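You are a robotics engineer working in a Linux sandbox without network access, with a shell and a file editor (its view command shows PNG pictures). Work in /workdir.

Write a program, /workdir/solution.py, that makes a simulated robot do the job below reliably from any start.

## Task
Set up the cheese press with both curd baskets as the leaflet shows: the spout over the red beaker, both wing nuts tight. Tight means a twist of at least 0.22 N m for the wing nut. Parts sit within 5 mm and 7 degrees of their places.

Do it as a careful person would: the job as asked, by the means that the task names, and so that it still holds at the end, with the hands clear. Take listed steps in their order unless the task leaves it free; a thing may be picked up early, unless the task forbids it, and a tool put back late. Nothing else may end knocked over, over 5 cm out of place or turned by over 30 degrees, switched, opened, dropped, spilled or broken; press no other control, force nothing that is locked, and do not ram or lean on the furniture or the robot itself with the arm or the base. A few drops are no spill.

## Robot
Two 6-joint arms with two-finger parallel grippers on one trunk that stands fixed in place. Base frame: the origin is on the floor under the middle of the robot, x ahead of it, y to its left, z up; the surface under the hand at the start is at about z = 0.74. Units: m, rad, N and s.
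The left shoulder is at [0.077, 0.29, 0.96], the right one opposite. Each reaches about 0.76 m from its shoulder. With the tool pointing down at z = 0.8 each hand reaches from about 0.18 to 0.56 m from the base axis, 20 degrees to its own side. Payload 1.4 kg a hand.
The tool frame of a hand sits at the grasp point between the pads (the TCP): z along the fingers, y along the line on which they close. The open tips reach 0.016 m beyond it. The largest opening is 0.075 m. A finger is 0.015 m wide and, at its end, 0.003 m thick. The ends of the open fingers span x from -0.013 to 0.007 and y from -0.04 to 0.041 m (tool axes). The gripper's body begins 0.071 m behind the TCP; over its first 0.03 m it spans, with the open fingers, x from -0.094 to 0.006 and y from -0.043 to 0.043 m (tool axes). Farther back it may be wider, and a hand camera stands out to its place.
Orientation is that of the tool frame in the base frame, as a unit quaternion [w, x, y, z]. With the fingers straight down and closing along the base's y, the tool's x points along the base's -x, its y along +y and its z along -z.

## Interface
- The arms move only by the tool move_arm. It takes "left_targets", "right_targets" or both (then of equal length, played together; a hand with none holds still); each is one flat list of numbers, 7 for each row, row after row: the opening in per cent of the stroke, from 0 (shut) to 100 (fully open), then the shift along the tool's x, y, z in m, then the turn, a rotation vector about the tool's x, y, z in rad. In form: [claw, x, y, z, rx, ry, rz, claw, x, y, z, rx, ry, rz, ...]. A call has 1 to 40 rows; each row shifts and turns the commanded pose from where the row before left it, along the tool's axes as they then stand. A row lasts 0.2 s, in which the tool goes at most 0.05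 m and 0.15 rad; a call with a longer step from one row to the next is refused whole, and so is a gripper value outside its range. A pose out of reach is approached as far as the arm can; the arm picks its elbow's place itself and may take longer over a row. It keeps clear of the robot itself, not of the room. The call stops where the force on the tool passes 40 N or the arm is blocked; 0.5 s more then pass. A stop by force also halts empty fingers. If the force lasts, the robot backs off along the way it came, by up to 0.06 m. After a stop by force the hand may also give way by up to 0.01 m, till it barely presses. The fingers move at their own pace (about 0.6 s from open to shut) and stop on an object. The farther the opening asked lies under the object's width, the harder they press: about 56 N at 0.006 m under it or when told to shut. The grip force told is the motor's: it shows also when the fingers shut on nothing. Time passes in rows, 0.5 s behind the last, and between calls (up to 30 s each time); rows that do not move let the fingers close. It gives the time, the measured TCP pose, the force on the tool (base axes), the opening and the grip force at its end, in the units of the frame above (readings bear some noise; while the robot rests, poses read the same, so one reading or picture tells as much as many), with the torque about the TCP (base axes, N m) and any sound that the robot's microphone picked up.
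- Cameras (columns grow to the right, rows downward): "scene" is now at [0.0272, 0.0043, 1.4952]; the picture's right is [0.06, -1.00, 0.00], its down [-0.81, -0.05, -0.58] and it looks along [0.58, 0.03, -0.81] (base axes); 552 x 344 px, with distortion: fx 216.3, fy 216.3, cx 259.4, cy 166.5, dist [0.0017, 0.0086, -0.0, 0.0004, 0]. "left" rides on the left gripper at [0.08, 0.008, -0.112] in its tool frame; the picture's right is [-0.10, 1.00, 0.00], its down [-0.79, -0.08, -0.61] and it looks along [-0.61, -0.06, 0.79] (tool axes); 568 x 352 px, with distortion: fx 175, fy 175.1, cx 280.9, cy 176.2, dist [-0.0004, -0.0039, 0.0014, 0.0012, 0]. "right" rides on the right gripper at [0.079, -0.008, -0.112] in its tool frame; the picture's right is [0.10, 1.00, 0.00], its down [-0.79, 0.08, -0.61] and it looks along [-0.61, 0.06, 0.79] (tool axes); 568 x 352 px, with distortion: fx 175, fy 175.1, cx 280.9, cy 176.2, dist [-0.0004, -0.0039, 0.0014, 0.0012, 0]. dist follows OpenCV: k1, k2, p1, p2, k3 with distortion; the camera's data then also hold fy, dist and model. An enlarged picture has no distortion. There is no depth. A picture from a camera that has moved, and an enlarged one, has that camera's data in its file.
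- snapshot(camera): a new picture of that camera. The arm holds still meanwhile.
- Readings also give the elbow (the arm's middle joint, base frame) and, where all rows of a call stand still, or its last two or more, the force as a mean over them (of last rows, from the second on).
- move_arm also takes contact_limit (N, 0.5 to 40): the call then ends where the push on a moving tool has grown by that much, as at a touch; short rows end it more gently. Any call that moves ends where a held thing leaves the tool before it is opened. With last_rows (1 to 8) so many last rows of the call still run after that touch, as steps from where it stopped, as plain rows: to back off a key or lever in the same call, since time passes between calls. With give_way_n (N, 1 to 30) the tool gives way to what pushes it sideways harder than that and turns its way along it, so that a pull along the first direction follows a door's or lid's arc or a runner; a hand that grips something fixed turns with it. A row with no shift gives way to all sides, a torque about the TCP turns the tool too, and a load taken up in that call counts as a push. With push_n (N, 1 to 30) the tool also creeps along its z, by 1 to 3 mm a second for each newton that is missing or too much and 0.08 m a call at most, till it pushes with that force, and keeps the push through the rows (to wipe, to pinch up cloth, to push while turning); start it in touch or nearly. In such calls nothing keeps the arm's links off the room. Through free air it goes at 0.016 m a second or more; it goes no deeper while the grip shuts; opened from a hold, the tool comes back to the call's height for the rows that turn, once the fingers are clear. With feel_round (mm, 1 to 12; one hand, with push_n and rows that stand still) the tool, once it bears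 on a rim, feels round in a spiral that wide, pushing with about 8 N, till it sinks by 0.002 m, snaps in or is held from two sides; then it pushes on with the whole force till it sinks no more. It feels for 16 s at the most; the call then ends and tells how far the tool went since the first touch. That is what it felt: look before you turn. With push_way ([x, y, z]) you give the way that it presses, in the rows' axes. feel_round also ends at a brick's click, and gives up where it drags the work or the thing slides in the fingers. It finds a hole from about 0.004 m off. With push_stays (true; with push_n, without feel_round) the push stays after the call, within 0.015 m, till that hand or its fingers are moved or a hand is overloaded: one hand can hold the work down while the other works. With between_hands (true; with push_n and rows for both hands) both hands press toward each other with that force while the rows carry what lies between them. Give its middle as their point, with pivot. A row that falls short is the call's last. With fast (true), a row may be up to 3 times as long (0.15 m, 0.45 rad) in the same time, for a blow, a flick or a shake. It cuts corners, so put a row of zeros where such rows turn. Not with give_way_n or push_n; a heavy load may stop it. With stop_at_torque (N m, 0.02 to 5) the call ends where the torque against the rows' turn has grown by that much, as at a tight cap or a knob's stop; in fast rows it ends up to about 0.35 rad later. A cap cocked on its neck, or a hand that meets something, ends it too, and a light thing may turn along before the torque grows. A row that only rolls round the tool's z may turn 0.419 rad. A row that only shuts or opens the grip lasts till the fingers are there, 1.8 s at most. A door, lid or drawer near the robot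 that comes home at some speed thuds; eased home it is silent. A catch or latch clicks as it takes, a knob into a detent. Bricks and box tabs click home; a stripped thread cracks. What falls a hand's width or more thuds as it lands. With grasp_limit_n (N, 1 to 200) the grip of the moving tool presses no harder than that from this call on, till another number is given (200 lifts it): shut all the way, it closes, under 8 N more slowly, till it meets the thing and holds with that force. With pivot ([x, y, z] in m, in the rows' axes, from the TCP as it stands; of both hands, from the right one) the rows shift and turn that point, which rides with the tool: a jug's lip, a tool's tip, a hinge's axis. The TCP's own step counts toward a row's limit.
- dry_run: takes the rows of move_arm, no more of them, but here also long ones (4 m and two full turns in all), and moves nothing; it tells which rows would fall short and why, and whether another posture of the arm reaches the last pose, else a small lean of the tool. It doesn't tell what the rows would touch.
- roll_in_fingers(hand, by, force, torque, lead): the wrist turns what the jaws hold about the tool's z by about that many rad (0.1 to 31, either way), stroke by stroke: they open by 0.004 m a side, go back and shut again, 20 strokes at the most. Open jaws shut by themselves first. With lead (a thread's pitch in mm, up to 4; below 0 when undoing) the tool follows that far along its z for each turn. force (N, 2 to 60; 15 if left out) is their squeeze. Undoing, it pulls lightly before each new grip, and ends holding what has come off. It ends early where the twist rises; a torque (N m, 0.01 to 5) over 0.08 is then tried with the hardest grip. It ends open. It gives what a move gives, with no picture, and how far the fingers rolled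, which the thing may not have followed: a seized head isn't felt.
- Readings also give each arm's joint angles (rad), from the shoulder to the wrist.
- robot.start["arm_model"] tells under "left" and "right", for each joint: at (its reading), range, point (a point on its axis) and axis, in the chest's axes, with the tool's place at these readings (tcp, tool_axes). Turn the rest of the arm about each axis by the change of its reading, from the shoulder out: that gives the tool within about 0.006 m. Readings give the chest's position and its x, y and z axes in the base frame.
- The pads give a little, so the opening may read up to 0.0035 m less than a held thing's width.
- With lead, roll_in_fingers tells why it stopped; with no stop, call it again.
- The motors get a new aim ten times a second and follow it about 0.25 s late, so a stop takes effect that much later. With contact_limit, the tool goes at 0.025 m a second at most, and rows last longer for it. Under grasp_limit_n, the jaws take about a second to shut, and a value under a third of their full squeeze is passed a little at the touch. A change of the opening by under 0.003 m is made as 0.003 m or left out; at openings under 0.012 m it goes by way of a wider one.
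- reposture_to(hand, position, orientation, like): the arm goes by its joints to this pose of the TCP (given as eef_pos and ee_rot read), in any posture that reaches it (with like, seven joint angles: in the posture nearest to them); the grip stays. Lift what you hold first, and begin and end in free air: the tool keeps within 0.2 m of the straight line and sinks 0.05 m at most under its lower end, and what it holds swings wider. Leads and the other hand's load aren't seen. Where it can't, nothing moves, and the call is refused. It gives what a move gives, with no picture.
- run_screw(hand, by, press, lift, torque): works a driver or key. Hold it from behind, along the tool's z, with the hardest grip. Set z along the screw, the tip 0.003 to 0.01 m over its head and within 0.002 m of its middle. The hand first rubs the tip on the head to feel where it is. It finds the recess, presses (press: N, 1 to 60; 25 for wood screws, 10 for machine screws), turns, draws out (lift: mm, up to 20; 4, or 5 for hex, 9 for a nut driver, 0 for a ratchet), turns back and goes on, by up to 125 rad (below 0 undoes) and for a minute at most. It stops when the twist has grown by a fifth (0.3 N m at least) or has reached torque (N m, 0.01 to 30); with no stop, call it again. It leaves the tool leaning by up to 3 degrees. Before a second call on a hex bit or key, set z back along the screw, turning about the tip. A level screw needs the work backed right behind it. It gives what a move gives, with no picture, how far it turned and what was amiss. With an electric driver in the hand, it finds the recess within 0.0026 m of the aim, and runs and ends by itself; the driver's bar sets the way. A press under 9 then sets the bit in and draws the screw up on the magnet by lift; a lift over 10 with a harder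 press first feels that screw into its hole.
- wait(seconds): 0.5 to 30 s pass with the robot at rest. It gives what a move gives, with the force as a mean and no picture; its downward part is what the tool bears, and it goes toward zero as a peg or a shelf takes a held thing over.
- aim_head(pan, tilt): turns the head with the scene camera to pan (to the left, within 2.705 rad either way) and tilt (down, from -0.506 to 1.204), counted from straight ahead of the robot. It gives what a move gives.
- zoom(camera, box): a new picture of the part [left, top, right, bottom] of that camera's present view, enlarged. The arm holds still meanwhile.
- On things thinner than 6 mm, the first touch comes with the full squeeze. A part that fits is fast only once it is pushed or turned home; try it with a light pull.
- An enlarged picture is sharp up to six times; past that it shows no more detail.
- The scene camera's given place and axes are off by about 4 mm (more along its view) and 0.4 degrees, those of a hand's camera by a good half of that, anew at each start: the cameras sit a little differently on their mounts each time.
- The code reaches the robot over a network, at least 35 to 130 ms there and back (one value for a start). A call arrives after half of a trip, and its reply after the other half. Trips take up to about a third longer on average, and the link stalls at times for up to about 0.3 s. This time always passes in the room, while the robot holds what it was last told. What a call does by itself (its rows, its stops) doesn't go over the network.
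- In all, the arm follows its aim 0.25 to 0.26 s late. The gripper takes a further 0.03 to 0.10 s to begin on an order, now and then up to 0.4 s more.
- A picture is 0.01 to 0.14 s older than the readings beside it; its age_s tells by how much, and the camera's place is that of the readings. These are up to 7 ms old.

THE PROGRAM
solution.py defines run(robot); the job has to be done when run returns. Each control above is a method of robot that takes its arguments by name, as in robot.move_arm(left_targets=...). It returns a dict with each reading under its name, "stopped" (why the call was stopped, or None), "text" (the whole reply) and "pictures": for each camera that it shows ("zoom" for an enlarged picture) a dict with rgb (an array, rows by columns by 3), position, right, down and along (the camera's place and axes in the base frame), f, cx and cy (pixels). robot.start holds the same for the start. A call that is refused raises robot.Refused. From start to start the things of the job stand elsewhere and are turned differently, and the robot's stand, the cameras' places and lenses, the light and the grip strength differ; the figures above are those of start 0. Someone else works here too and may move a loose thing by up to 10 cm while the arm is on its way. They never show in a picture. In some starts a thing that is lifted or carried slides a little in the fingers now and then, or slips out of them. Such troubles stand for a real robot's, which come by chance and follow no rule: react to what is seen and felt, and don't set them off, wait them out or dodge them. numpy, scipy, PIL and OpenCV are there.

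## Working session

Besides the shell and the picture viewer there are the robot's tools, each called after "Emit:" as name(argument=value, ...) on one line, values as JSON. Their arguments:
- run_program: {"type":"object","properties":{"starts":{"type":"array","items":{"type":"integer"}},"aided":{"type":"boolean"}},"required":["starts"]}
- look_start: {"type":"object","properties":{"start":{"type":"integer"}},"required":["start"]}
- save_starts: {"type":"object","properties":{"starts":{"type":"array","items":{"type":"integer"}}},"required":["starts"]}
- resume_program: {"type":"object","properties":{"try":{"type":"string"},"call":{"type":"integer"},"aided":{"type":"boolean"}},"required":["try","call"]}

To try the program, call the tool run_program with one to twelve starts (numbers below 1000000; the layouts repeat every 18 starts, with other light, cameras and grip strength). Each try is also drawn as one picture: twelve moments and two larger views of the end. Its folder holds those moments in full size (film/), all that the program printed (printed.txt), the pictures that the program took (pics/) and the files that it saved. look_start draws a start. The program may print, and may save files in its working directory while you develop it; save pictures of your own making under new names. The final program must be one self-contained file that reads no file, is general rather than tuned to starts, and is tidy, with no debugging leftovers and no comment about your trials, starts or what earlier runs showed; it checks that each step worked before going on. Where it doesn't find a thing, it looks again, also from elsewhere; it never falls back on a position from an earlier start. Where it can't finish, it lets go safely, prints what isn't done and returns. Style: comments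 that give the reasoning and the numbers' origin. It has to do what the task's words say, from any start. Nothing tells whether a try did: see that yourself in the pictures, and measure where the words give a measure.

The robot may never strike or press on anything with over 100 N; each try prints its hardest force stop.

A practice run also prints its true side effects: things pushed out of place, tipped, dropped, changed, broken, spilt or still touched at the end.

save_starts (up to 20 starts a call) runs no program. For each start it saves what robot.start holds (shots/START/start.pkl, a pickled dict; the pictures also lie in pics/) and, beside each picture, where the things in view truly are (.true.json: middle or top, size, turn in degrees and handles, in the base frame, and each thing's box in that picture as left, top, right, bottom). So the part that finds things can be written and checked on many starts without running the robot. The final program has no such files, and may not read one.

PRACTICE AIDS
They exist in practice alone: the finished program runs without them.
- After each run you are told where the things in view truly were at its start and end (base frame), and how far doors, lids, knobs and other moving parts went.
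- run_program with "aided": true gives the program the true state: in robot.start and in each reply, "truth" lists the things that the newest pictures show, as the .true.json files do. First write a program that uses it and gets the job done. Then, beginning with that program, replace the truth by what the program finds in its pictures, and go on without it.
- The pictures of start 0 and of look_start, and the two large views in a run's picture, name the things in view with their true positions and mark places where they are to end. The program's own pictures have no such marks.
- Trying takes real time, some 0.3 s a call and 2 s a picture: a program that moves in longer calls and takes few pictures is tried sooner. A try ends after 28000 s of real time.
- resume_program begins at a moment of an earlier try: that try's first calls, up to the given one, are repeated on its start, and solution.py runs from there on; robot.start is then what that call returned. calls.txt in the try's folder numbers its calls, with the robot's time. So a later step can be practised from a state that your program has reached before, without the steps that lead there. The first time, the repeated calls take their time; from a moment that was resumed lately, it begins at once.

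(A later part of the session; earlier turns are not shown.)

```bash
cd /workdir; cat src/s0_head.py src/s1_geometry.py src/s2_shapes.py src/s3_belief.py
```

```text
"""Sets up the cheese press in the leaflet's order.

The arms' readings are degrees off, while the parts fit within a millimetre.  So the program
keeps one Kalman filter over the arms' errors, the cameras' mounts and every part's pose, and
feeds it with edge-model fits from enlarged pictures.  Contact is sensed as lag: the soft arm
falls behind its command when something bears it.

Poses are 4x4 matrices, in metres and radians.  The parts' sizes are written in millimetres;
they were measured in enlarged pictures of the parts.
"""
import cv2
import numpy as np
from scipy.linalg import block_diag
from scipy.sparse.csgraph import dijkstra
from scipy.spatial import ConvexHull
from scipy.spatial.transform import Rotation

MM = 1e-3
DEG = np.pi / 180
X, Y, Z = range(3)
TABLE = 0.74    # height of the table top, from the task


class Trouble(Exception):
    """A step did not work out."""


# ---------------------------------------------------------------------------- poses

def shift(offset):
    """The pose (or poses) that only shifts."""
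    offset = np.asarray(offset, float)
    pose = np.zeros(offset.shape[:-1] + (4, 4)) + np.eye(4)
    pose[..., :3, 3] = offset
    return pose


def rise(height):
    """The pose (or poses) that only shifts along z."""
    return shift(np.multiply.outer(height, [0, 0, 1]))


def spin(axis, angle):
    """The pose (or poses) that only turns about X, Y or Z."""
    angle = np.asarray(angle, float)
    i, j = (axis + 1) % 3, (axis + 2) % 3
    pose = np.zeros(angle.shape + (4, 4)) + np.eye(4)
    pose[..., i, i] = pose[..., j, j] = np.cos(angle)
    pose[..., j, i] = np.sin(angle)
    pose[..., i, j] = -np.sin(angle)
    return pose


def nudge(step):
    """The pose (or poses) of a step: three numbers of shift, then a rotation vector."""
    step = np.asarray(step, float)
    pose = shift(step[..., :3])
    turns = Rotation.from_rotvec(step[..., 3:].reshape(-1, 3))
    pose[..., :3, :3] = turns.as_matrix().reshape(step.shape[:-1] + (3, 3))
    return pose


def inverse(pose):
    back = np.zeros_like(pose) + np.eye(4)
    back[..., :3, :3] = np.swapaxes(pose[..., :3, :3], -1, -2)
    back[..., :3, 3:] = -back[..., :3, :3] @ pose[..., :3, 3:]
    return back


def gap(start, end):
    """The step that leads from start to end, in start's axes."""
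    between = inverse(start) @ end
    turn = Rotation.from_matrix(between[..., :3, :3]).as_rotvec()
    return np.concatenate([between[..., :3, 3], turn], -1)


def carry(pose, points):
    """Points given in the pose's axes, in the axes that the pose is given in."""
    points = np.asarray(points, float)
    if points.ndim == 1:
        return pose[..., :3, :3] @ points + pose[..., :3, 3]
    return points @ np.swapaxes(pose[..., :3, :3], -1, -2) + pose[..., None, :3, 3]


def adjoint(pose):
    """Takes a small step in the pose's axes to the same step in the outer axes."""
    turn = pose[:3, :3]
    matrix = block_diag(turn, turn)
    matrix[:3, 3:] = np.cross(pose[:3, 3], turn.T).T
    return matrix


def length(vector):
    return np.sqrt(np.einsum('...i,...i->...', vector, vector))


def heading(pose):
    """Angle of the pose's x axis, seen from above."""
    return np.arctan2(pose[..., 1, 0], pose[..., 0, 0])


def tilt(pose):
    """Angle between the pose's z axis and the vertical."""
    return np.arccos(np.clip(pose[..., 2, 2], -1, 1))


def upright(pose, height):
    """The pose with its tilt taken out, set at the given height."""
    return shift([pose[0, 3], pose[1, 3], height]) @ spin(Z, heading(pose))


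def wrapped(angle, period=2 * np.pi):
    return (angle + period / 2) % period - period / 2


# ---------------------------------------------------------------------------- shapes
# A part is a list of tubes and prisms.  Each gives the edges that a camera would see, tells
# which points it hides from an eye, and how far points are from it.

SKIN = 0.3 * MM     # a shape is shrunk by this much when hiding, so that its own edges show


def shares(span, spacing, least):
    """Evenly spread shares of a span, about the spacing apart."""
    count = max(least, int(span / spacing))
    return (np.arange(count) + 0.5) / count


class Tube:
    """An upright tube, or a cylinder if inner is 0.  Sizes are given in mm."""

    def __init__(self, outer, inner, low, high, at=(0, 0), shows='top mouth foot sides'):
        self.outer, self.inner, self.low, self.high = np.multiply([outer, inner, low, high], MM)
        self.at = np.array([*at, 0]) * MM
        self.shows = shows

    def edges(self, eye, spacing):
        angle = 2 * np.pi * shares(2 * np.pi * self.outer, spacing, 16)
        out = np.stack([np.cos(angle), np.sin(angle), 0 * angle], 1)
        circles = (('top', self.outer, self.high), ('mouth', self.inner, self.high),
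                   ('foot', self.outer, self.low), ('throat', self.inner, self.low))
        edges = [(self.at + radius * out + [0, 0, z], out[:, [1, 0, 2]] * [-1, 1, 0])
                 for name, radius, z in circles if radius and name in self.shows]
        if 'sides' in self.shows:
            x, y, _ = eye - self.at
            z = self.low + (self.high - self.low) * shares(self.high - self.low, spacing, 2)
            for side in (-1, 1):
                graze = np.arctan2(y, x) + side * np.arccos(min(1, self.outer / np.hypot(x, y)))
                foot = self.at + self.outer * np.array([np.cos(graze), np.sin(graze), 0])
                edges.append((foot + np.outer(z, [0, 0, 1]), np.tile([0, 0, 1.], (len(z), 1))))
        return edges

    def hides(self, points, eye):
        start, ray = points - self.at, eye - points
        climb = np.where(np.abs(ray[:, 2]) < 1e-9, 1e-9, ray[:, 2])
        ends = (np.array([[self.low + SKIN], [self.high - SKIN]]) - start[:, 2]) / climb
        run = (ray[:, :2] ** 2).sum(1) + 1e-12
        nearest = -(start[:, :2] * ray[:, :2]).sum(1) / run
        miss = (start[:, :2] ** 2).sum(1) - nearest ** 2 * run

        def half_chord(radius):
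            return np.sqrt(np.maximum(radius ** 2 - miss, 0) / run)

        wall = half_chord(self.outer - SKIN)
        enter = np.maximum(np.maximum(ends.min(0), nearest - wall), 0)
        leave = np.minimum(np.minimum(ends.max(0), nearest + wall), 1)
        bore = half_chord(self.inner + SKIN) if self.inner else 0
        return (leave > enter) & ((enter < nearest - bore) | (leave > nearest + bore))

    def distance(self, points):
        radius = length(points[:, :2] - self.at[:2])
        across = np.maximum(radius - self.outer, self.inner - radius if self.inner else -1)
        along = np.maximum(points[:, 2] - self.high, self.low - points[:, 2])
        return (np.hypot(np.maximum(across, 0), np.maximum(along, 0))
                + np.minimum(np.maximum(across, along), 0))


class Prism:
    """A convex outline swept along an axis from low to high.  Sizes are given in mm."""

    def __init__(self, outline, low, high, axis=Z, shows=True):
        outline, n = np.array(outline, float), len(outline)
        corners = np.concatenate([np.insert(outline, axis, end, 1) for end in (low, high)]) * MM
        self.faces = np.unique(ConvexHull(corners).equations.round(9), axis=0)
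        self.lines = [(corners[a], corners[b] - corners[a]) for i in range(n * shows)
                      for a, b in ((i, (i + 1) % n), (n + i, n + (i + 1) % n), (i, n + i))]
        self.corners = corners

    def edges(self, eye, spacing):
        edges = []
        for start, run in self.lines:
            points = start + np.outer(shares(length(run), spacing, 1), run)
            edges.append((points, np.tile(run / length(run), (len(points), 1))))
        return edges

    def hides(self, points, eye):
        height = points @ self.faces[:, :3].T + self.faces[:, 3] + SKIN
        climb = (eye - points) @ self.faces[:, :3].T
        crossing = -height / np.where(np.abs(climb) < 1e-12, 1e-12, climb)
        enter = np.where(climb < 0, crossing, 0).max(1).clip(0)
        return enter < np.where(climb >= 0, crossing, 1).min(1).clip(None, 1)

    def distance(self, points):
        return (points @ self.faces[:, :3].T + self.faces[:, 3]).max(1)


def box(x0, x1, y0, y1, z0, z1, **options):
    return Prism([(x0, y0), (x1, y0), (x1, y1), (x0, y1)], z0, z1, **options)


class Model:
    """The shapes of one kind of part, with a ball round them all for quick tests."""

    def __init__(self, name, shapes, mass=0.0):
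        self.name, self.shapes, self.mass = name, shapes, mass
        hull = np.concatenate([shape.corners if isinstance(shape, Prism) else shape.at + [
            (shape.outer * np.cos(angle), shape.outer * np.sin(angle), z)
            for angle in np.arange(16) * np.pi / 8 for z in (shape.low, shape.high)]
            for shape in shapes])
        self.hull = hull
        self.round = all(isinstance(shape, Tube) for shape in shapes)
        self.middle = (hull.min(0) + hull.max(0)) / 2
        self.radius = length(hull - self.middle).max()
        self.height = hull[:, 2].max()

    def outline(self, eye, f):
        """Points on the edges that the part itself leaves in view, their tangents and edges.

        They lie about 6 pixels apart in a picture of focal length f.
        """
        spacing = max(6 * self.distance(eye[None])[0] / f, 0.7 * MM)
        edges = [edge for shape in self.shapes for edge in shape.edges(eye, spacing)]
        points, tangents = (np.concatenate(column) for column in zip(*edges))
        number = np.repeat(np.arange(len(edges)), [len(edge[0]) for edge in edges])
        seen = ~self.hides(points, eye)
        return points[seen], tangents[seen], number[seen]

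    def hides(self, points, eye):
        return np.any([shape.hides(points, eye) for shape in self.shapes], 0)

    def distance(self, points):
        return np.min([shape.distance(points) for shape in self.shapes], 0)


# Each part's origin lies under its middle.  The press has its rods along x and the beaker's
# ring toward -y; the tray has its spout toward -y; the nut has its wings along x.
ROD_X, ROD_TOP, RING_Y, PLINTH, PEDESTAL = 88, 223, -82.7, 22, 58
WING = [(8.2, 1.4), (12, 2.1), (21.9, 11.1), (21.9, 19.9), (18.1, 23), (12.9, 21), (6.9, 11.4)]
PRESS = Model('press', [
    box(-112, 112, -118, 70, 4, PLINTH),
    Tube(56, 0, PLINTH, PEDESTAL),
    Tube(27, 23, PLINTH, 24.2, at=(0, RING_Y), shows='top mouth'),
    *[Tube(3.8, 0, PLINTH, 63, at=(x, y), shows='sides') for x in (-42.7, 42.7)
      for y in (-42.7, 42.7)],
    *[Tube(3.8, 0, 30, ROD_TOP - 1.5, at=(x, 0), shows='sides') for x in (-ROD_X, ROD_X)],
    *[Tube(2.9, 0, ROD_TOP - 1.5, ROD_TOP, at=(x, 0), shows='top')
      for x in (-ROD_X, ROD_X)]])
BEAKER = Model('beaker', [Tube(22, 18.9, 1, 32), Tube(21, 0, 0, 3, shows='')], 0.03)
TRAY = Model('tray', [Tube(55, 52.4, 1.6, 18, shows='top mouth foot'),
                      Tube(53, 0, 0, 4, shows=''), box(-9, 9, -76, -54, 3, 11.6)], 0.1)
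PLATE = Model('drip plate', [Tube(55, 52.4, 8.5, 25, shows='top mouth foot'),
                             Tube(53, 0, 7, 11, shows=''), Tube(26, 23, 0, 7, shows='')], 0.12)
BASKET = Model('basket', [Tube(48, 45.4, 50.4, 52, shows='top'),
                          Tube(48, 43.9, 1.4, 50.4, shows='mouth foot sides'),
                          Tube(44, 0, 0, 28, shows='top')], 0.25)
FOLLOWER = Model('follower', [Tube(42.5, 0, 2, 11, shows='top foot'),
                              Tube(22, 0, 0, 30.5, shows=''), Tube(22, 0, 11, 12, shows='foot'),
                              Tube(20.4, 0, 30.5, 32, shows='top')], 0.06)
BAR = Model('bar', [box(-108, 108, -17, 17, 0, 18),
                    *[Tube(4.7, 0, 17, 18, at=(x, 0), shows='top')
                      for x in (-ROD_X, ROD_X)]], 0.08)
WASHER = Model('washer', [Tube(12, 4.5, 0, 2, shows='top mouth')])
NUT = Model('wing nut', [Tube(8.35, 4.2, 0, 11.1),
                         *[Prism(np.multiply(WING, [side, 1]), -1.85, 1.85, axis=Y)
                           for side in (-1, 1)]])
RAILS = (25, 72)
BOARD = Model('parts board', [box(-22, 22, -95, 95, 0, 8),
                              *[box(-20, 20, y - 4.2, y + 4.2, 8, 16) for y in RAILS]])
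LEAFLET = Model('leaflet', [Prism([(-140, 0), (53, 0), (0, 265)], -210, 210, axis=X)])
# The grey plate that carries the shoulders, in the base frame above the table's height.
CHASSIS = Model('chassis', [box(-400, 162, -432, 432, -100, 130, shows=False)])


# ---------------------------------------------------------------------------- belief

class Belief:
    """One Kalman filter over everything that is known only roughly.

    Its members hold their own estimates; each gives pose(), jacobian() (the small step of that
    pose, in the base frame, for each of the filter's numbers) and correct(step).
    """

    def __init__(self):
        self.cov = np.zeros((0, 0))
        self.members = []

    def enrol(self, member, sigma):
        first = len(self.cov)
        self.cov = block_diag(self.cov, np.diag(np.square(sigma)))
        self.members.append(member)
        return slice(first, len(self.cov))

    def fade(self, slots, keep, doubt):
        """Keeps a share of what is known of these numbers and adds fresh doubt (a covariance)."""
        self.cov[slots, :] *= keep
        self.cov[:, slots] *= keep
        self.cov[slots, slots] += doubt

    def relative(self, observer, thing):
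        """The thing's pose in the observer's axes, and its jacobian in the thing's axes."""
        pose = thing.pose()
        jacobian = adjoint(inverse(pose)) @ (thing.jacobian() - observer.jacobian())
        return inverse(observer.pose()) @ pose, jacobian

    def doubt(self, observer, thing):
        jacobian = self.relative(observer, thing)[1]
        return jacobian @ self.cov @ jacobian.T

    def fuse(self, observer, thing, seen, information, pull):
        """Takes in a fit: the relative pose seen, its information, and the edges' pull there."""
        taken = np.zeros(len(self.cov))
        for _ in range(3):      # repeated, since the first corrections are some degrees large
            expected, jacobian = self.relative(observer, thing)
            spread = self.cov @ jacobian.T
            gain = spread @ np.linalg.inv(np.eye(6) + information @ jacobian @ spread)
            step = gain @ (information @ (gap(expected, seen) + jacobian @ taken) + pull) - taken
            for member in self.members:
                member.correct(step[member.slots])
            taken += step
        self.cov -= gain @ information @ spread.T
        self.cov = (self.cov + self.cov.T) / 2


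def sigmas(across, height, tipping, turning):
    """Six standard deviations of a pose from four, given in mm and degrees."""
    return np.array([across * MM] * 2 + [height * MM] + [tipping * DEG] * 2 + [turning * DEG])


class Frame:
    """A pose relative to a parent (None: the base frame), as a member of the belief."""

    def __init__(self, belief, parent, local, sigma):
        self.belief, self.parent, self.local = belief, parent, local
        self.slots = belief.enrol(self, sigma)

    def pose(self):
        return self.parent.pose() @ self.local if self.parent else self.local

    def jacobian(self):
        jacobian = self.parent.jacobian() if self.parent else np.zeros((6, len(self.belief.cov)))
        jacobian[:, self.slots] += adjoint(self.pose())
        return jacobian

    def correct(self, step):
        self.local = self.local @ nudge(step)

    def put(self, parent, pose, doubt):
        """Starts afresh from this pose in the base frame, from now on riding on the parent."""
        self.parent = parent
        self.local = inverse(parent.pose()) @ pose if parent else pose
        self.belief.fade(self.slots, 0, doubt)

    def loosen(self, doubt):
        self.belief.fade(self.slots, 1, doubt)


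class Thing(Frame):
    def __init__(self, belief, model, pose):
        super().__init__(belief, None, pose, np.zeros(6))
        self.model = model

    def lies(self):
        return tilt(self.pose()) > 60 * DEG

    def level(self):
        """Its pose for grasping: a nut on its side rocks, but the fingers have to stay level."""
        pose = self.pose()
        if not self.lies():
            return pose
        return pose @ spin(Z, -np.arctan(pose[2, 0] / pose[2, 1]))

    def doubts(self, across, height, tipping, turning):
        """The covariance, in its own axes, for sigmas() about its middle in the base's axes."""
        pose = self.pose()
        spread = adjoint(inverse(pose) @ shift(carry(pose, self.model.middle))) * sigmas(
            across, height, tipping, turning)
        if self.model.round:    # its turn cannot be seen, so it is left as it is
            spread[5] = 0
        return spread @ spread.T

    def rests(self, across, turning):
        """The doubts of a part that rests on a level surface."""
        rocking = np.diag([0, 0, 0, 0, 0, 10 * DEG * self.lies()]) ** 2
        return self.doubts(across, 0.3, 2 if self.lies() else 0.3, turning) + rocking
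```

```bash
cd /workdir; cat src/s4_arm.py src/s5_vision.py
```

```text
# ---------------------------------------------------------------------------- arms
# Links and ranges are those of robot.start["arm_model"], counted alike for both arms, and with
# the third, fourth and fifth joint at zero when the forearm is level and the tool points down.

UPPER_ARM, FOREARM, FOREARM_KINK, WRIST_DROP, SHOULDER_OUT = 0.264, 0.245, 0.06, 0.074, 0.02
DOWN = spin(Y, np.pi)
WRIST_TO_TOOL = shift([-0.044, 0, -0.1663]) @ DOWN
LINKS = shift([[0, 0, 0], [SHOULDER_OUT, 0, 0], [0, 0, UPPER_ARM], [FOREARM, 0, FOREARM_KINK],
               [0, 0, -WRIST_DROP], [0, 0, 0]])
AXES = (Z, Y, Y, Y, X, Z)
# The elbow is straight at -1.33.  Beyond -0.9 it gains under 1 cm of reach, but the tool jumps.
LOWEST = np.array([-2.58, -1.535, -0.9, -3.106, -1.535, -2.059])
HIGHEST = np.array([2.58, 2.059, 1.483, -0.035, 1.535, 2.059])
LEVERS = np.array([0.45, 0.45, 0.35, 0.2, 0.17, 0.08])     # the hand's way per radian, roughly
STIFFNESS = np.array([90, 90, 90, 10, 10, 10])      # N m per radian, from pressing on the table
STROKE = 0.075


def link_poses(foot, joints):
    """The six links' poses and the tool's, for one set of joint angles or many."""
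    poses = [foot]
    for index, (link, axis) in enumerate(zip(LINKS, AXES)):
        poses.append(poses[-1] @ link @ spin(axis, joints[..., index]))
    return poses[1:] + [poses[-1] @ WRIST_TO_TOOL]


def joints_for(foot, tool):
    """The joint angles for tool poses; out of reach, the elbow comes out straight."""
    wrist = inverse(foot) @ tool @ inverse(WRIST_TO_TOOL)
    swing = np.arctan2(wrist[..., 1, 3], wrist[..., 0, 3])
    wrist = spin(Z, -swing) @ wrist
    pitch = np.arctan2(wrist[..., 0, 2], wrist[..., 2, 2])
    side = -np.arcsin(np.clip(wrist[..., 1, 2], -1, 1))
    roll = heading(spin(X, -side) @ spin(Y, -pitch) @ wrist)
    out = wrist[..., 0, 3] - SHOULDER_OUT + WRIST_DROP * np.sin(pitch)
    up = wrist[..., 2, 3] + WRIST_DROP * np.cos(pitch)
    span, forearm = np.hypot(out, up), np.hypot(FOREARM, FOREARM_KINK)
    cosine = (UPPER_ARM ** 2 + span ** 2 - forearm ** 2) / (2 * UPPER_ARM * span)
    shoulder = np.arctan2(out, up) - np.arccos(np.clip(cosine, -1, 1))
    slope = np.arctan2(FOREARM_KINK, FOREARM) - np.arctan2(
        up - UPPER_ARM * np.cos(shoulder), out - UPPER_ARM * np.sin(shoulder))
    return np.stack([swing, shoulder, slope - shoulder, pitch - slope, side, roll], -1)


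def leeway(joints):
    """How far the joints are from the ends of their ranges; negative beyond them."""
    return np.minimum(joints - LOWEST, HIGHEST - joints).min(-1)


def travel_cost(start, end):
    return length((end - start) * LEVERS)


def sag_pattern(joints):
    """How gravity's bending of the joints varies with the posture, for five unknown amounts."""
    slope = joints[..., 1] + joints[..., 2]
    pitch = slope + joints[..., 3]
    pattern = np.zeros(joints.shape + (5,))
    pattern[..., 1, 0] = np.sin(joints[..., 1])
    pattern[..., 1, 1] = pattern[..., 2, 2] = np.cos(slope)
    pattern[..., 3, 3] = np.sin(pitch)
    pattern[..., 4, 4] = np.sin(joints[..., 4]) * np.cos(pitch)
    return pattern


def finger_balls():
    """Balls (x, y, z, radius) that fill the finger on the +y side when the hand is shut.

    In pictures the finger is a wedge: one edge straight at x = 7 mm, the other slanting.
    """
    balls = []
    for z in (14.5, 9, 3, -5, -14, -25, -37, -50, -62):
        radius = np.interp(z, [-55, -14, 16], [24, 6.5, 3]) / 2
        back = np.interp(z, [-56, -45, -30, -5, 16], [-94, -66, -47, -24, -8]) + radius
        count = int((7 - radius - back) / (5 + radius)) + 2
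        balls += [(x, radius, z, radius) for x in np.linspace(back, 7 - radius, count)]
    return np.array(balls) * MM


FINGER = finger_balls()
# The gripper's body, its motor, the camera's stalk and the camera, in the tool's axes.
PALM = np.array([(x, y, -80, 17) for x in (-80, -56, -32, -8) for y in (-30, 0, 30)]
                + [(-44, 0, z, 33) for z in (-110, -140)]
                + [(x, 0, -128, 9) for x in (0, 20, 40, 60)] + [(91, 0, -126, 22)]) * MM
# Wrist, forearm and upper arm, by the number of the link that they ride on.  The shoulder can
# hide things but not hit them, so its balls are apart.
LIMBS = [(3, np.array([(0, 0, -74, 40), (65, 0, -70, 42), (40, 0, -20, 38)]) * MM),
         (2, np.array([(x, 0, 55, 45) for x in (40, 90, 140, 195, 245)]) * MM),
         (1, np.array([(0, 0, z, 50) for z in (198, 264)]) * MM)]
SHOULDER = [(1, np.array([(0, 0, z, 55) for z in (0, 66, 132)]) * MM)]
# The fingertips' corners in the tool's axes, and the middle of the pads just behind them.
TIP_CORNERS = np.array([(7, 0, 16), (-8, 0, 16)]) * MM
PAD = np.array([0, 0, 9]) * MM
PLAY = np.array([1.5, 1.5, 1.5, 2.5, 2.5, 2.5]) * 1e-3   # backlash and flex, per joint
MOST_LEAD = sigmas(6, 6, 1, 1)      # friction holds the tool this far off at most


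def hand_balls(width):
    finger = FINGER + [0, width / 2, 0, 0]
    return np.concatenate([finger, finger * [1, -1, 1, 1], PALM])


class Arm:
    """One arm: what its readings mean, and how to move it.

    The true joint angles are the readings plus an offset, sag and play; the foot is off too.
    All poses that go in and out are true ones.
    """

    def __init__(self, robot, belief, side):
        self.robot, self.belief, self.side = robot, belief, side
        self.sign = 1 if side == 'left' else -1
        self.foot = shift([0.06, 0.3 * self.sign, 0.96])
        self.errors = np.zeros(20)
        self.offset, self.sag, self.foot_error, self.play = np.split(self.errors, [6, 11, 14])
        self.slots = belief.enrol(self, np.r_[[1 * DEG] * 3, [3.5 * DEG] * 3, [0.004] * 5,
                                              [12 * MM] * 3, PLAY])
        self.joints = None
        self.read(robot.start)
        self.command = self.reading     # the pose last commanded, in the readings' terms
        self.lead = np.zeros(6)         # a step added to the tool's aim, to make up for friction
        self.opening = self.width
        self.held = None

    def read(self, reply):
        w, x, y, z = reply[self.side + '_ee_rot']
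        reading = shift(reply[self.side + '_eef_pos'])
        reading[:3, :3] = Rotation.from_quat([x, y, z, w]).as_matrix()
        self.width = reply[self.side + '_width']
        self.squeeze = reply[self.side + '_grasp_force']
        self.stand_at(reading)

    def stand_at(self, reading):
        """Takes a new reading.  What is known of the play is lost over about a radian's travel."""
        joints = joints_for(self.foot, reading)
        if self.joints is not None:
            keep = np.exp(-length(joints - self.joints))
            self.play *= keep
            self.belief.fade(slice(self.slots.stop - 6, self.slots.stop), keep,
                             np.diag(PLAY ** 2 * (1 - keep ** 2)))
        self.reading, self.joints = reading, joints

    def bend(self, joints):
        return self.offset + self.play + sag_pattern(joints) @ self.sag

    def links(self, joints):
        return link_poses(shift(self.foot_error) @ self.foot, joints + self.bend(joints))

    def solve(self, tool):
        """The joint readings at which the tool truly has these poses."""
        joints = joints_for(shift(self.foot_error) @ self.foot, tool)
        return joints - self.bend(joints - self.offset)

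    def pose(self):
        return self.links(self.joints)[-1]

    def jacobian(self):
        screws = np.stack([adjoint(link)[:, 3 + axis]
                           for link, axis in zip(self.links(self.joints), AXES)], 1)
        jacobian = np.zeros((6, len(self.belief.cov)))
        jacobian[:, self.slots] = np.hstack([screws, screws @ sag_pattern(self.joints),
                                             np.eye(6, 3), screws])
        return jacobian

    def correct(self, step):
        self.errors += step

    def balls(self, joints, width, limbs=LIMBS):
        """Centres and radii of the balls that fill the hand and the arm."""
        links = self.links(joints)
        groups = [(links[-1], hand_balls(width))] + [(links[i], balls) for i, balls in limbs]
        return (np.concatenate([carry(pose, balls[:, :3]) for pose, balls in groups], -2),
                np.concatenate([balls[:, 3] for _, balls in groups]))

    def droop(self, joints):
        """How far the soft joints yield to the weight of what the hand holds."""
        if not self.held:
            return 0
        *links, tool = self.links(joints)
        load = carry(tool @ self.held.local, self.held.model.middle)
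        levers = [np.cross(link[..., :3, axis], load - link[..., :3, 3])[..., 2]
                  for link, axis in zip(links, AXES)]
        return -9.81 * self.held.model.mass * np.stack(levers, -1) / STIFFNESS

    def send(self, joints, **options):
        """Plays these joint readings as rows.  A stop by force or a block is a trouble."""
        joints = np.asarray(joints)
        poses = link_poses(self.foot, joints - self.droop(joints))[-1] @ nudge(self.lead)
        for first in range(0, len(poses), 40):
            part = poses[first:first + 40]
            steps = gap(np.concatenate([[self.command], part[:-1]]), part)
            rows = np.insert(steps, 0, 100 * np.clip(self.opening / STROKE, 0, 1), 1)
            reply = self.robot.move_arm(**{self.side + '_targets': rows.ravel().tolist()},
                                        **options)
            self.command = part[-1]
            self.read(reply)
            if reply['stopped']:
                self.command = self.reading
                self.lead[:] = 0
                raise Trouble(f'the {self.side} arm was {reply["stopped"]}')

    def aim(self):
        """The joint readings that were last asked for."""
        joints = joints_for(self.foot, self.command @ inverse(nudge(self.lead)))
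        return joints + self.droop(joints + self.droop(joints))

    def follow(self, path, stride):
        """Moves through joint readings, with at most stride (one value a leg) to a row."""
        path = np.concatenate([[self.aim()], path])
        tools = link_poses(self.foot, path)[-1]
        legs = gap(tools[:-1], tools[1:])
        rows = np.maximum(length(legs[:, :3]) / stride, length(legs[:, 3:]) / np.minimum(
            0.12, 10 * np.asarray(stride)))
        clock = np.r_[0, np.cumsum(rows + 1e-9)]
        ticks = np.linspace(0, clock[-1], int(clock[-1]) + 2)[1:]
        self.send(np.stack([np.interp(ticks, clock, angles) for angles in path.T], 1))

    def sweep(self, tools, stride):
        """Moves the tool through these poses."""
        path = self.solve(tools)
        if np.any(path < LOWEST - [0, 0, 0.25, 0, 0, 0] - 0.02) or np.any(path > HIGHEST + 0.02):
            raise Trouble(f'the {self.side} arm cannot reach that far')
        self.follow(path, stride)

    def glide(self, tool, stride=8 * MM):
        """Moves the tool in a straight line."""
        start = self.links(self.aim())[-1]
        step = gap(start, tool)
        count = int(length(step[:3]) / 0.01 + length(step[3:]) / 0.05) + 1
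        self.sweep(start @ nudge(np.outer(np.arange(1, count + 1) / count, step)), stride)

    def miss(self, tool, point):
        """From where the point (tool axes) is to where it would be with the tool at this pose."""
        return carry(tool, point) - carry(self.pose(), point)

    def steer(self, tool, point, onward=0.0, free=False):
        """One step of aiming past friction: takes up most of the miss.

        Except in free air the height is left alone, so that the aim does not wind up against
        what bears the tool.
        """
        level = rise(0 if free else self.miss(tool, point)[2]) @ self.pose()
        self.lead += 0.7 * gap(level, tool)
        self.lead = self.lead.clip(-MOST_LEAD, MOST_LEAD)
        self.send([self.solve(rise(onward) @ tool)])

    def settle(self, tool, point=PAD, within=0.5 * MM, tries=6):
        """Moves to the pose and steers till the point is over its place, at about its height."""
        self.glide(tool)
        for _ in range(tries):
            miss, turn = self.miss(tool, point), length(gap(self.pose(), tool)[3:])
            off_height = abs(miss[2]) > within + 1.5 * MM
            if length(miss[:2]) < within and turn < 15 * within and not off_height:
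                break
            self.steer(tool, point, free=off_height)

    def lower(self, tool, point=PAD, stride=3 * MM, push=4 * MM, guided=False):
        """Sinks to the pose unless something bears the tool first; returns the height left.

        The tool is steered on the way, unless the work itself guides it.  It is borne when it
        stalls although the aim has gone on by push (0.75 N a millimetre) beyond the 3 mm that
        friction lets it trail.
        """
        aim = carry(self.links(self.aim())[-1], point)[2] - carry(tool, point)[2]
        above = -self.miss(tool, point)[2]
        stalled = 0
        while above > 0.5 * MM and (stalled < push or above - aim < 3 * MM + push):
            step = np.clip(above, 1.5 * MM, stride)
            if guided:
                self.send([self.solve(rise(aim - step) @ tool)])
            else:
                self.steer(rise(aim) @ tool, point, -step)
            aim, before, above = aim - step, above, -self.miss(tool, point)[2]
            stalled = stalled + step if before - above < 0.4 * step else 0
        return above

    def grip(self, opening, **options):
        """Opens or shuts the fingers where they are, and waits for them."""
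        self.opening = opening
        self.send([self.aim()] * 2, **options)


# ---------------------------------------------------------------------------- vision

DIRECTIONS = 8      # edge directions that the rough search tells apart
RANDOM = np.random.default_rng(0)   # all searches draw from this, so a run can be repeated


def camera_pose(data):
    pose = shift(data['position'])
    axes = np.array([data['right'], data['down'], data['along']], float).T
    pose[:3, :3] = Rotation.from_matrix(axes).as_matrix()
    return pose


class Camera(Frame):
    """The scene camera, or the one on an arm.  The mounts' doubts are those of the task."""

    def __init__(self, robot, belief, data, arm=None):
        self.robot, self.arm = robot, arm
        self.name = arm.side if arm else 'scene'
        self.f, self.centre = data['f'], np.array([data['cx'], data['cy']])
        self.size = np.array(data['rgb'].shape[1::-1])
        if arm:
            self.mount = (shift([0.0795, 0.00777 * arm.sign, -0.112])
                          @ spin(Z, (90 + 5.58 * arm.sign) * DEG) @ spin(X, -37.73 * DEG))
            # The pictures' places and the tool's readings differ by a constant millimetre.
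            self.bias = shift((arm.reading @ self.mount - camera_pose(data))[:3, 3])
            super().__init__(belief, arm, self.mount, sigmas(2, 3, 0.25, 0.25))
        else:
            super().__init__(belief, None, camera_pose(data), sigmas(4, 6, 0.4, 0.4))

    def pixels(self, points):
        """Where points of the base frame lie in the plain view; those behind it lie far off."""
        local = carry(inverse(self.pose()), points)
        return self.f * local[..., :2] / local[..., 2:].clip(0.01) + self.centre

    def enlarge(self, low, high):
        """A picture of the view's part between these pixels, as large as is still of use."""
        least = 1 / 4 if self.arm else 1 / 6
        low, high = np.clip([low, high], 0, self.size)
        half = self.size * np.clip(((high - low) / self.size).max(), least, 1) / 2
        middle = np.clip((low + high) / 2, half, self.size - half)
        corners = [int(round(value)) for value in (*(middle - half), *(middle + half))]
        data = self.robot.zoom(camera=self.name, box=corners)['pictures']['zoom']
        if self.arm:
            self.arm.stand_at(self.bias @ camera_pose(data) @ inverse(self.mount))
        return Picture(self, data['rgb'], data['f'], (data['cx'], data['cy']))


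class Picture:
    """An undistorted picture, with the edge measures that fitting needs."""

    def __init__(self, camera, rgb, f, centre):
        self.camera, self.rgb, self.f, self.centre = camera, rgb, f, np.array(centre)
        self.size = np.array(rgb.shape[1::-1])
        self.smooth = cv2.GaussianBlur(rgb.astype(np.float32), (0, 0), 0.8)
        self.slopes = [cv2.Sobel(self.smooth, -1, *order, scale=1 / 8)
                       for order in ((1, 0), (0, 1))]
        # An edge counts half where its slope is three times the picture's usual one.
        self.knee = max(3, 3 * np.median(length(self.slopes[0][::4, ::4])))
        self.pyramid = []

    def project(self, points):
        """Pixels of points that are given in the camera's axes."""
        return self.f * points[..., :2] / points[..., 2:].clip(0.01) + self.centre

    def inside(self, pixels, border=4):
        return np.all((pixels > border) & (pixels < self.size - 1 - border), -1)

    def strength(self, slope):
        return slope ** 2 / (slope ** 2 + self.knee ** 2)

    def edge_map(self, level):
        """For each direction: the strongest edge across it within 2 ** level pixels or so."""
        if not self.pyramid:
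            dx, dy = self.slopes
            xx, xy, yy = (np.einsum('...i,...i->...', a, b) for a, b in ((dx, dx), (dx, dy),
                                                                          (dy, dy)))
            power = self.strength(np.sqrt(xx + yy))
            normal = np.arctan2(2 * xy, xx - yy) / 2
            self.pyramid.append(np.stack([
                power * np.cos(normal - np.float32(k * np.pi / DIRECTIONS)) ** 6
                for k in range(DIRECTIONS)], -1))
        while len(self.pyramid) <= level:
            self.pyramid.append(cv2.dilate(self.pyramid[-1], np.ones((3, 3)))[::2, ::2].copy())
        return cv2.GaussianBlur(self.pyramid[level], (3, 3), 0)

    def nearest_edges(self, pixels, normals, reach):
        """How far along each normal the best edge lies, and how strong it is."""
        steps = np.arange(-reach - 1, reach + 1.1, 0.5)
        profile = 0
        for aside in (-1.5, 0, 1.5):
            grid = ((pixels + aside * normals[:, ::-1] * [1, -1])[:, None]
                    + steps[:, None] * normals[:, None]).astype(np.float32)
            profile = profile + cv2.remap(self.smooth, grid, None, cv2.INTER_LINEAR,
                                          borderMode=cv2.BORDER_REPLICATE) / 3
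        slope = length(profile[:, 2:] - profile[:, :-2])
        before, here, after, steps = slope[:, :-2], slope[:, 1:-1], slope[:, 2:], steps[2:-2]
        peaks = (here >= before) & (here > after)
        merit = peaks * np.sqrt(here.clip(0, 8 * self.knee)) * np.exp(-(steps / reach) ** 2)
        best = np.arange(len(pixels)), merit.argmax(1)
        curve = np.minimum(before[best] - 2 * here[best] + after[best], -1e-6)
        offset = steps[best[1]] + (0.25 * (before[best] - after[best]) / curve).clip(-0.5, 0.5)
        return offset, self.strength(here[best]) * peaks[best]


class Fit:
    """Fits a model's visible edge points to a picture, near an expected pose."""

    def __init__(self, picture, expected, doubt, outline):
        self.picture, self.expected = picture, expected
        self.doubt = doubt + np.eye(6) * 1e-12
        self.prior = np.linalg.inv(self.doubt)
        self.points, self.tangents, self.edges = outline
        self.distance = np.median(carry(expected, self.points)[:, 2])
        # The models are good to about 0.15 mm, the edges' places to under a pixel.
        self.blur = np.hypot(0.6, 0.15 * MM * picture.f / self.distance)
        trials = [self.refine(pose) for pose in self.rough_poses()]
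        _, self.score, self.pose = max(trials, key=lambda trial: trial[0])

    def linearise(self, pose):
        """The points' pixels, the edges' normals, and the pixels' change for a small step."""
        local = carry(pose, self.points)
        pixels = self.picture.project(local)
        slope = np.concatenate([np.broadcast_to(np.eye(2), (len(local), 2, 2)),
                                -local[:, :2, None] / local[:, 2:, None]], 2)
        slope = (slope * (self.picture.f / local[:, 2:, None])) @ pose[:3, :3]
        along = (slope @ self.tangents[..., None])[..., 0]
        normals = along[:, ::-1] * [-1, 1] / (length(along)[:, None] + 1e-9)
        return pixels, normals, np.concatenate([slope, np.cross(self.points[:, None], slope)], 2)

    def rough_poses(self):
        """Draws poses from the doubt and narrows them down on ever finer edge maps."""
        pixels, normals, moves = (part[::len(self.points) // 120 + 1]
                                  for part in self.linearise(self.expected))
        across = np.einsum('ni,nij->nj', normals, moves)
        stiffness = across.T @ across / len(across)
        direction = np.round(np.arctan2(normals[:, 1], normals[:, 0]) * DIRECTIONS / np.pi)
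        spread = np.sqrt(np.trace(stiffness @ self.doubt))
        steps = np.zeros((1, 6))
        scatter = 2 * self.doubt
        for level in range(int(np.clip(np.log2(spread / 3 + 1e-9), 0, 4)), -1, -1):
            fresh = RANDOM.normal(size=(1500, 6)) @ np.linalg.cholesky(scatter).T
            steps = np.concatenate([steps, steps[np.arange(1500) % len(steps)] + fresh])
            strengths = self.picture.edge_map(level)
            at = np.rint((pixels + np.einsum('nij,kj->kni', moves, steps, optimize=True))
                         / 2 ** level).astype(int).clip(0, np.array(strengths.shape[1::-1]) - 1)
            merit = strengths[at[..., 1], at[..., 0], direction.astype(int) % DIRECTIONS].mean(1)
            ranked = steps[np.argsort(self.penalty(steps) - merit)[:300]]
            kept = []
            while len(ranked) and len(kept) < (12 if level else 5):
                kept.append(ranked[0])
                apart = ranked - ranked[0]
                ranked = ranked[((apart @ stiffness) * apart).sum(1) > (1.5 * 2 ** level) ** 2]
            steps = np.array(kept)
            scatter = np.linalg.inv(self.prior / 2 + stiffness / (0.8 * 2 ** level) ** 2)
        return self.expected @ nudge(np.concatenate([steps, np.zeros((1, 6))]))

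    def penalty(self, steps):
        """A pose five standard deviations off has to match a twentieth of its edges better."""
        return 0.002 * ((steps @ self.prior) * steps).sum(-1)

    def residuals(self, pose, reach):
        pixels, normals, moves = self.linearise(pose)
        offset, strength = self.picture.nearest_edges(pixels, normals, reach)
        return np.einsum('ni,nij->nj', normals, moves), offset, strength

    def refine(self, pose):
        for reach in (5, 4, 3, 3):
            jacobian, offset, strength = self.residuals(pose, reach)
            so_far, step = gap(self.expected, pose), np.zeros(6)
            for _ in range(4):
                miss = (offset - jacobian @ step) / (self.blur * reach / 3)
                weighted = jacobian.T * (strength / (1 + miss ** 2) ** 1.5)
                step = np.linalg.solve(weighted @ jacobian + self.prior,
                                       weighted @ offset - self.prior @ so_far)
            pose = pose @ nudge(step)
        score = np.mean(strength * np.exp(-0.5 * ((offset - jacobian @ step) / self.blur) ** 2))
        return score - self.penalty(gap(self.expected, pose)), score, pose

    def evidence(self):
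        """Information and pull at the fitted pose.

        Each edge as a whole may lie off by the blur, and no fit is trusted below 0.1 mm and
        0.1 degrees; without that, hundreds of points would claim far too much.
        """
        jacobian, offset, strength = self.residuals(self.pose, 3)
        weight = strength / (1 + (offset / self.blur) ** 2) ** 1.5 / 0.6 ** 2
        both = np.column_stack([jacobian, offset])
        member = self.edges == np.unique(self.edges)[:, None]
        sums = member @ (both * weight[:, None])
        normal = (both.T * weight) @ both - sums.T / (member @ weight + 2 / self.blur ** 2) @ sums
        floor = np.diag(sigmas(0.1, 0.1, 0.1, 0.1) ** 2)
        capped = np.linalg.solve(np.eye(6) + normal[:6, :6] @ floor, normal[:6])
        return capped[:, :6], capped[:, 6]
```

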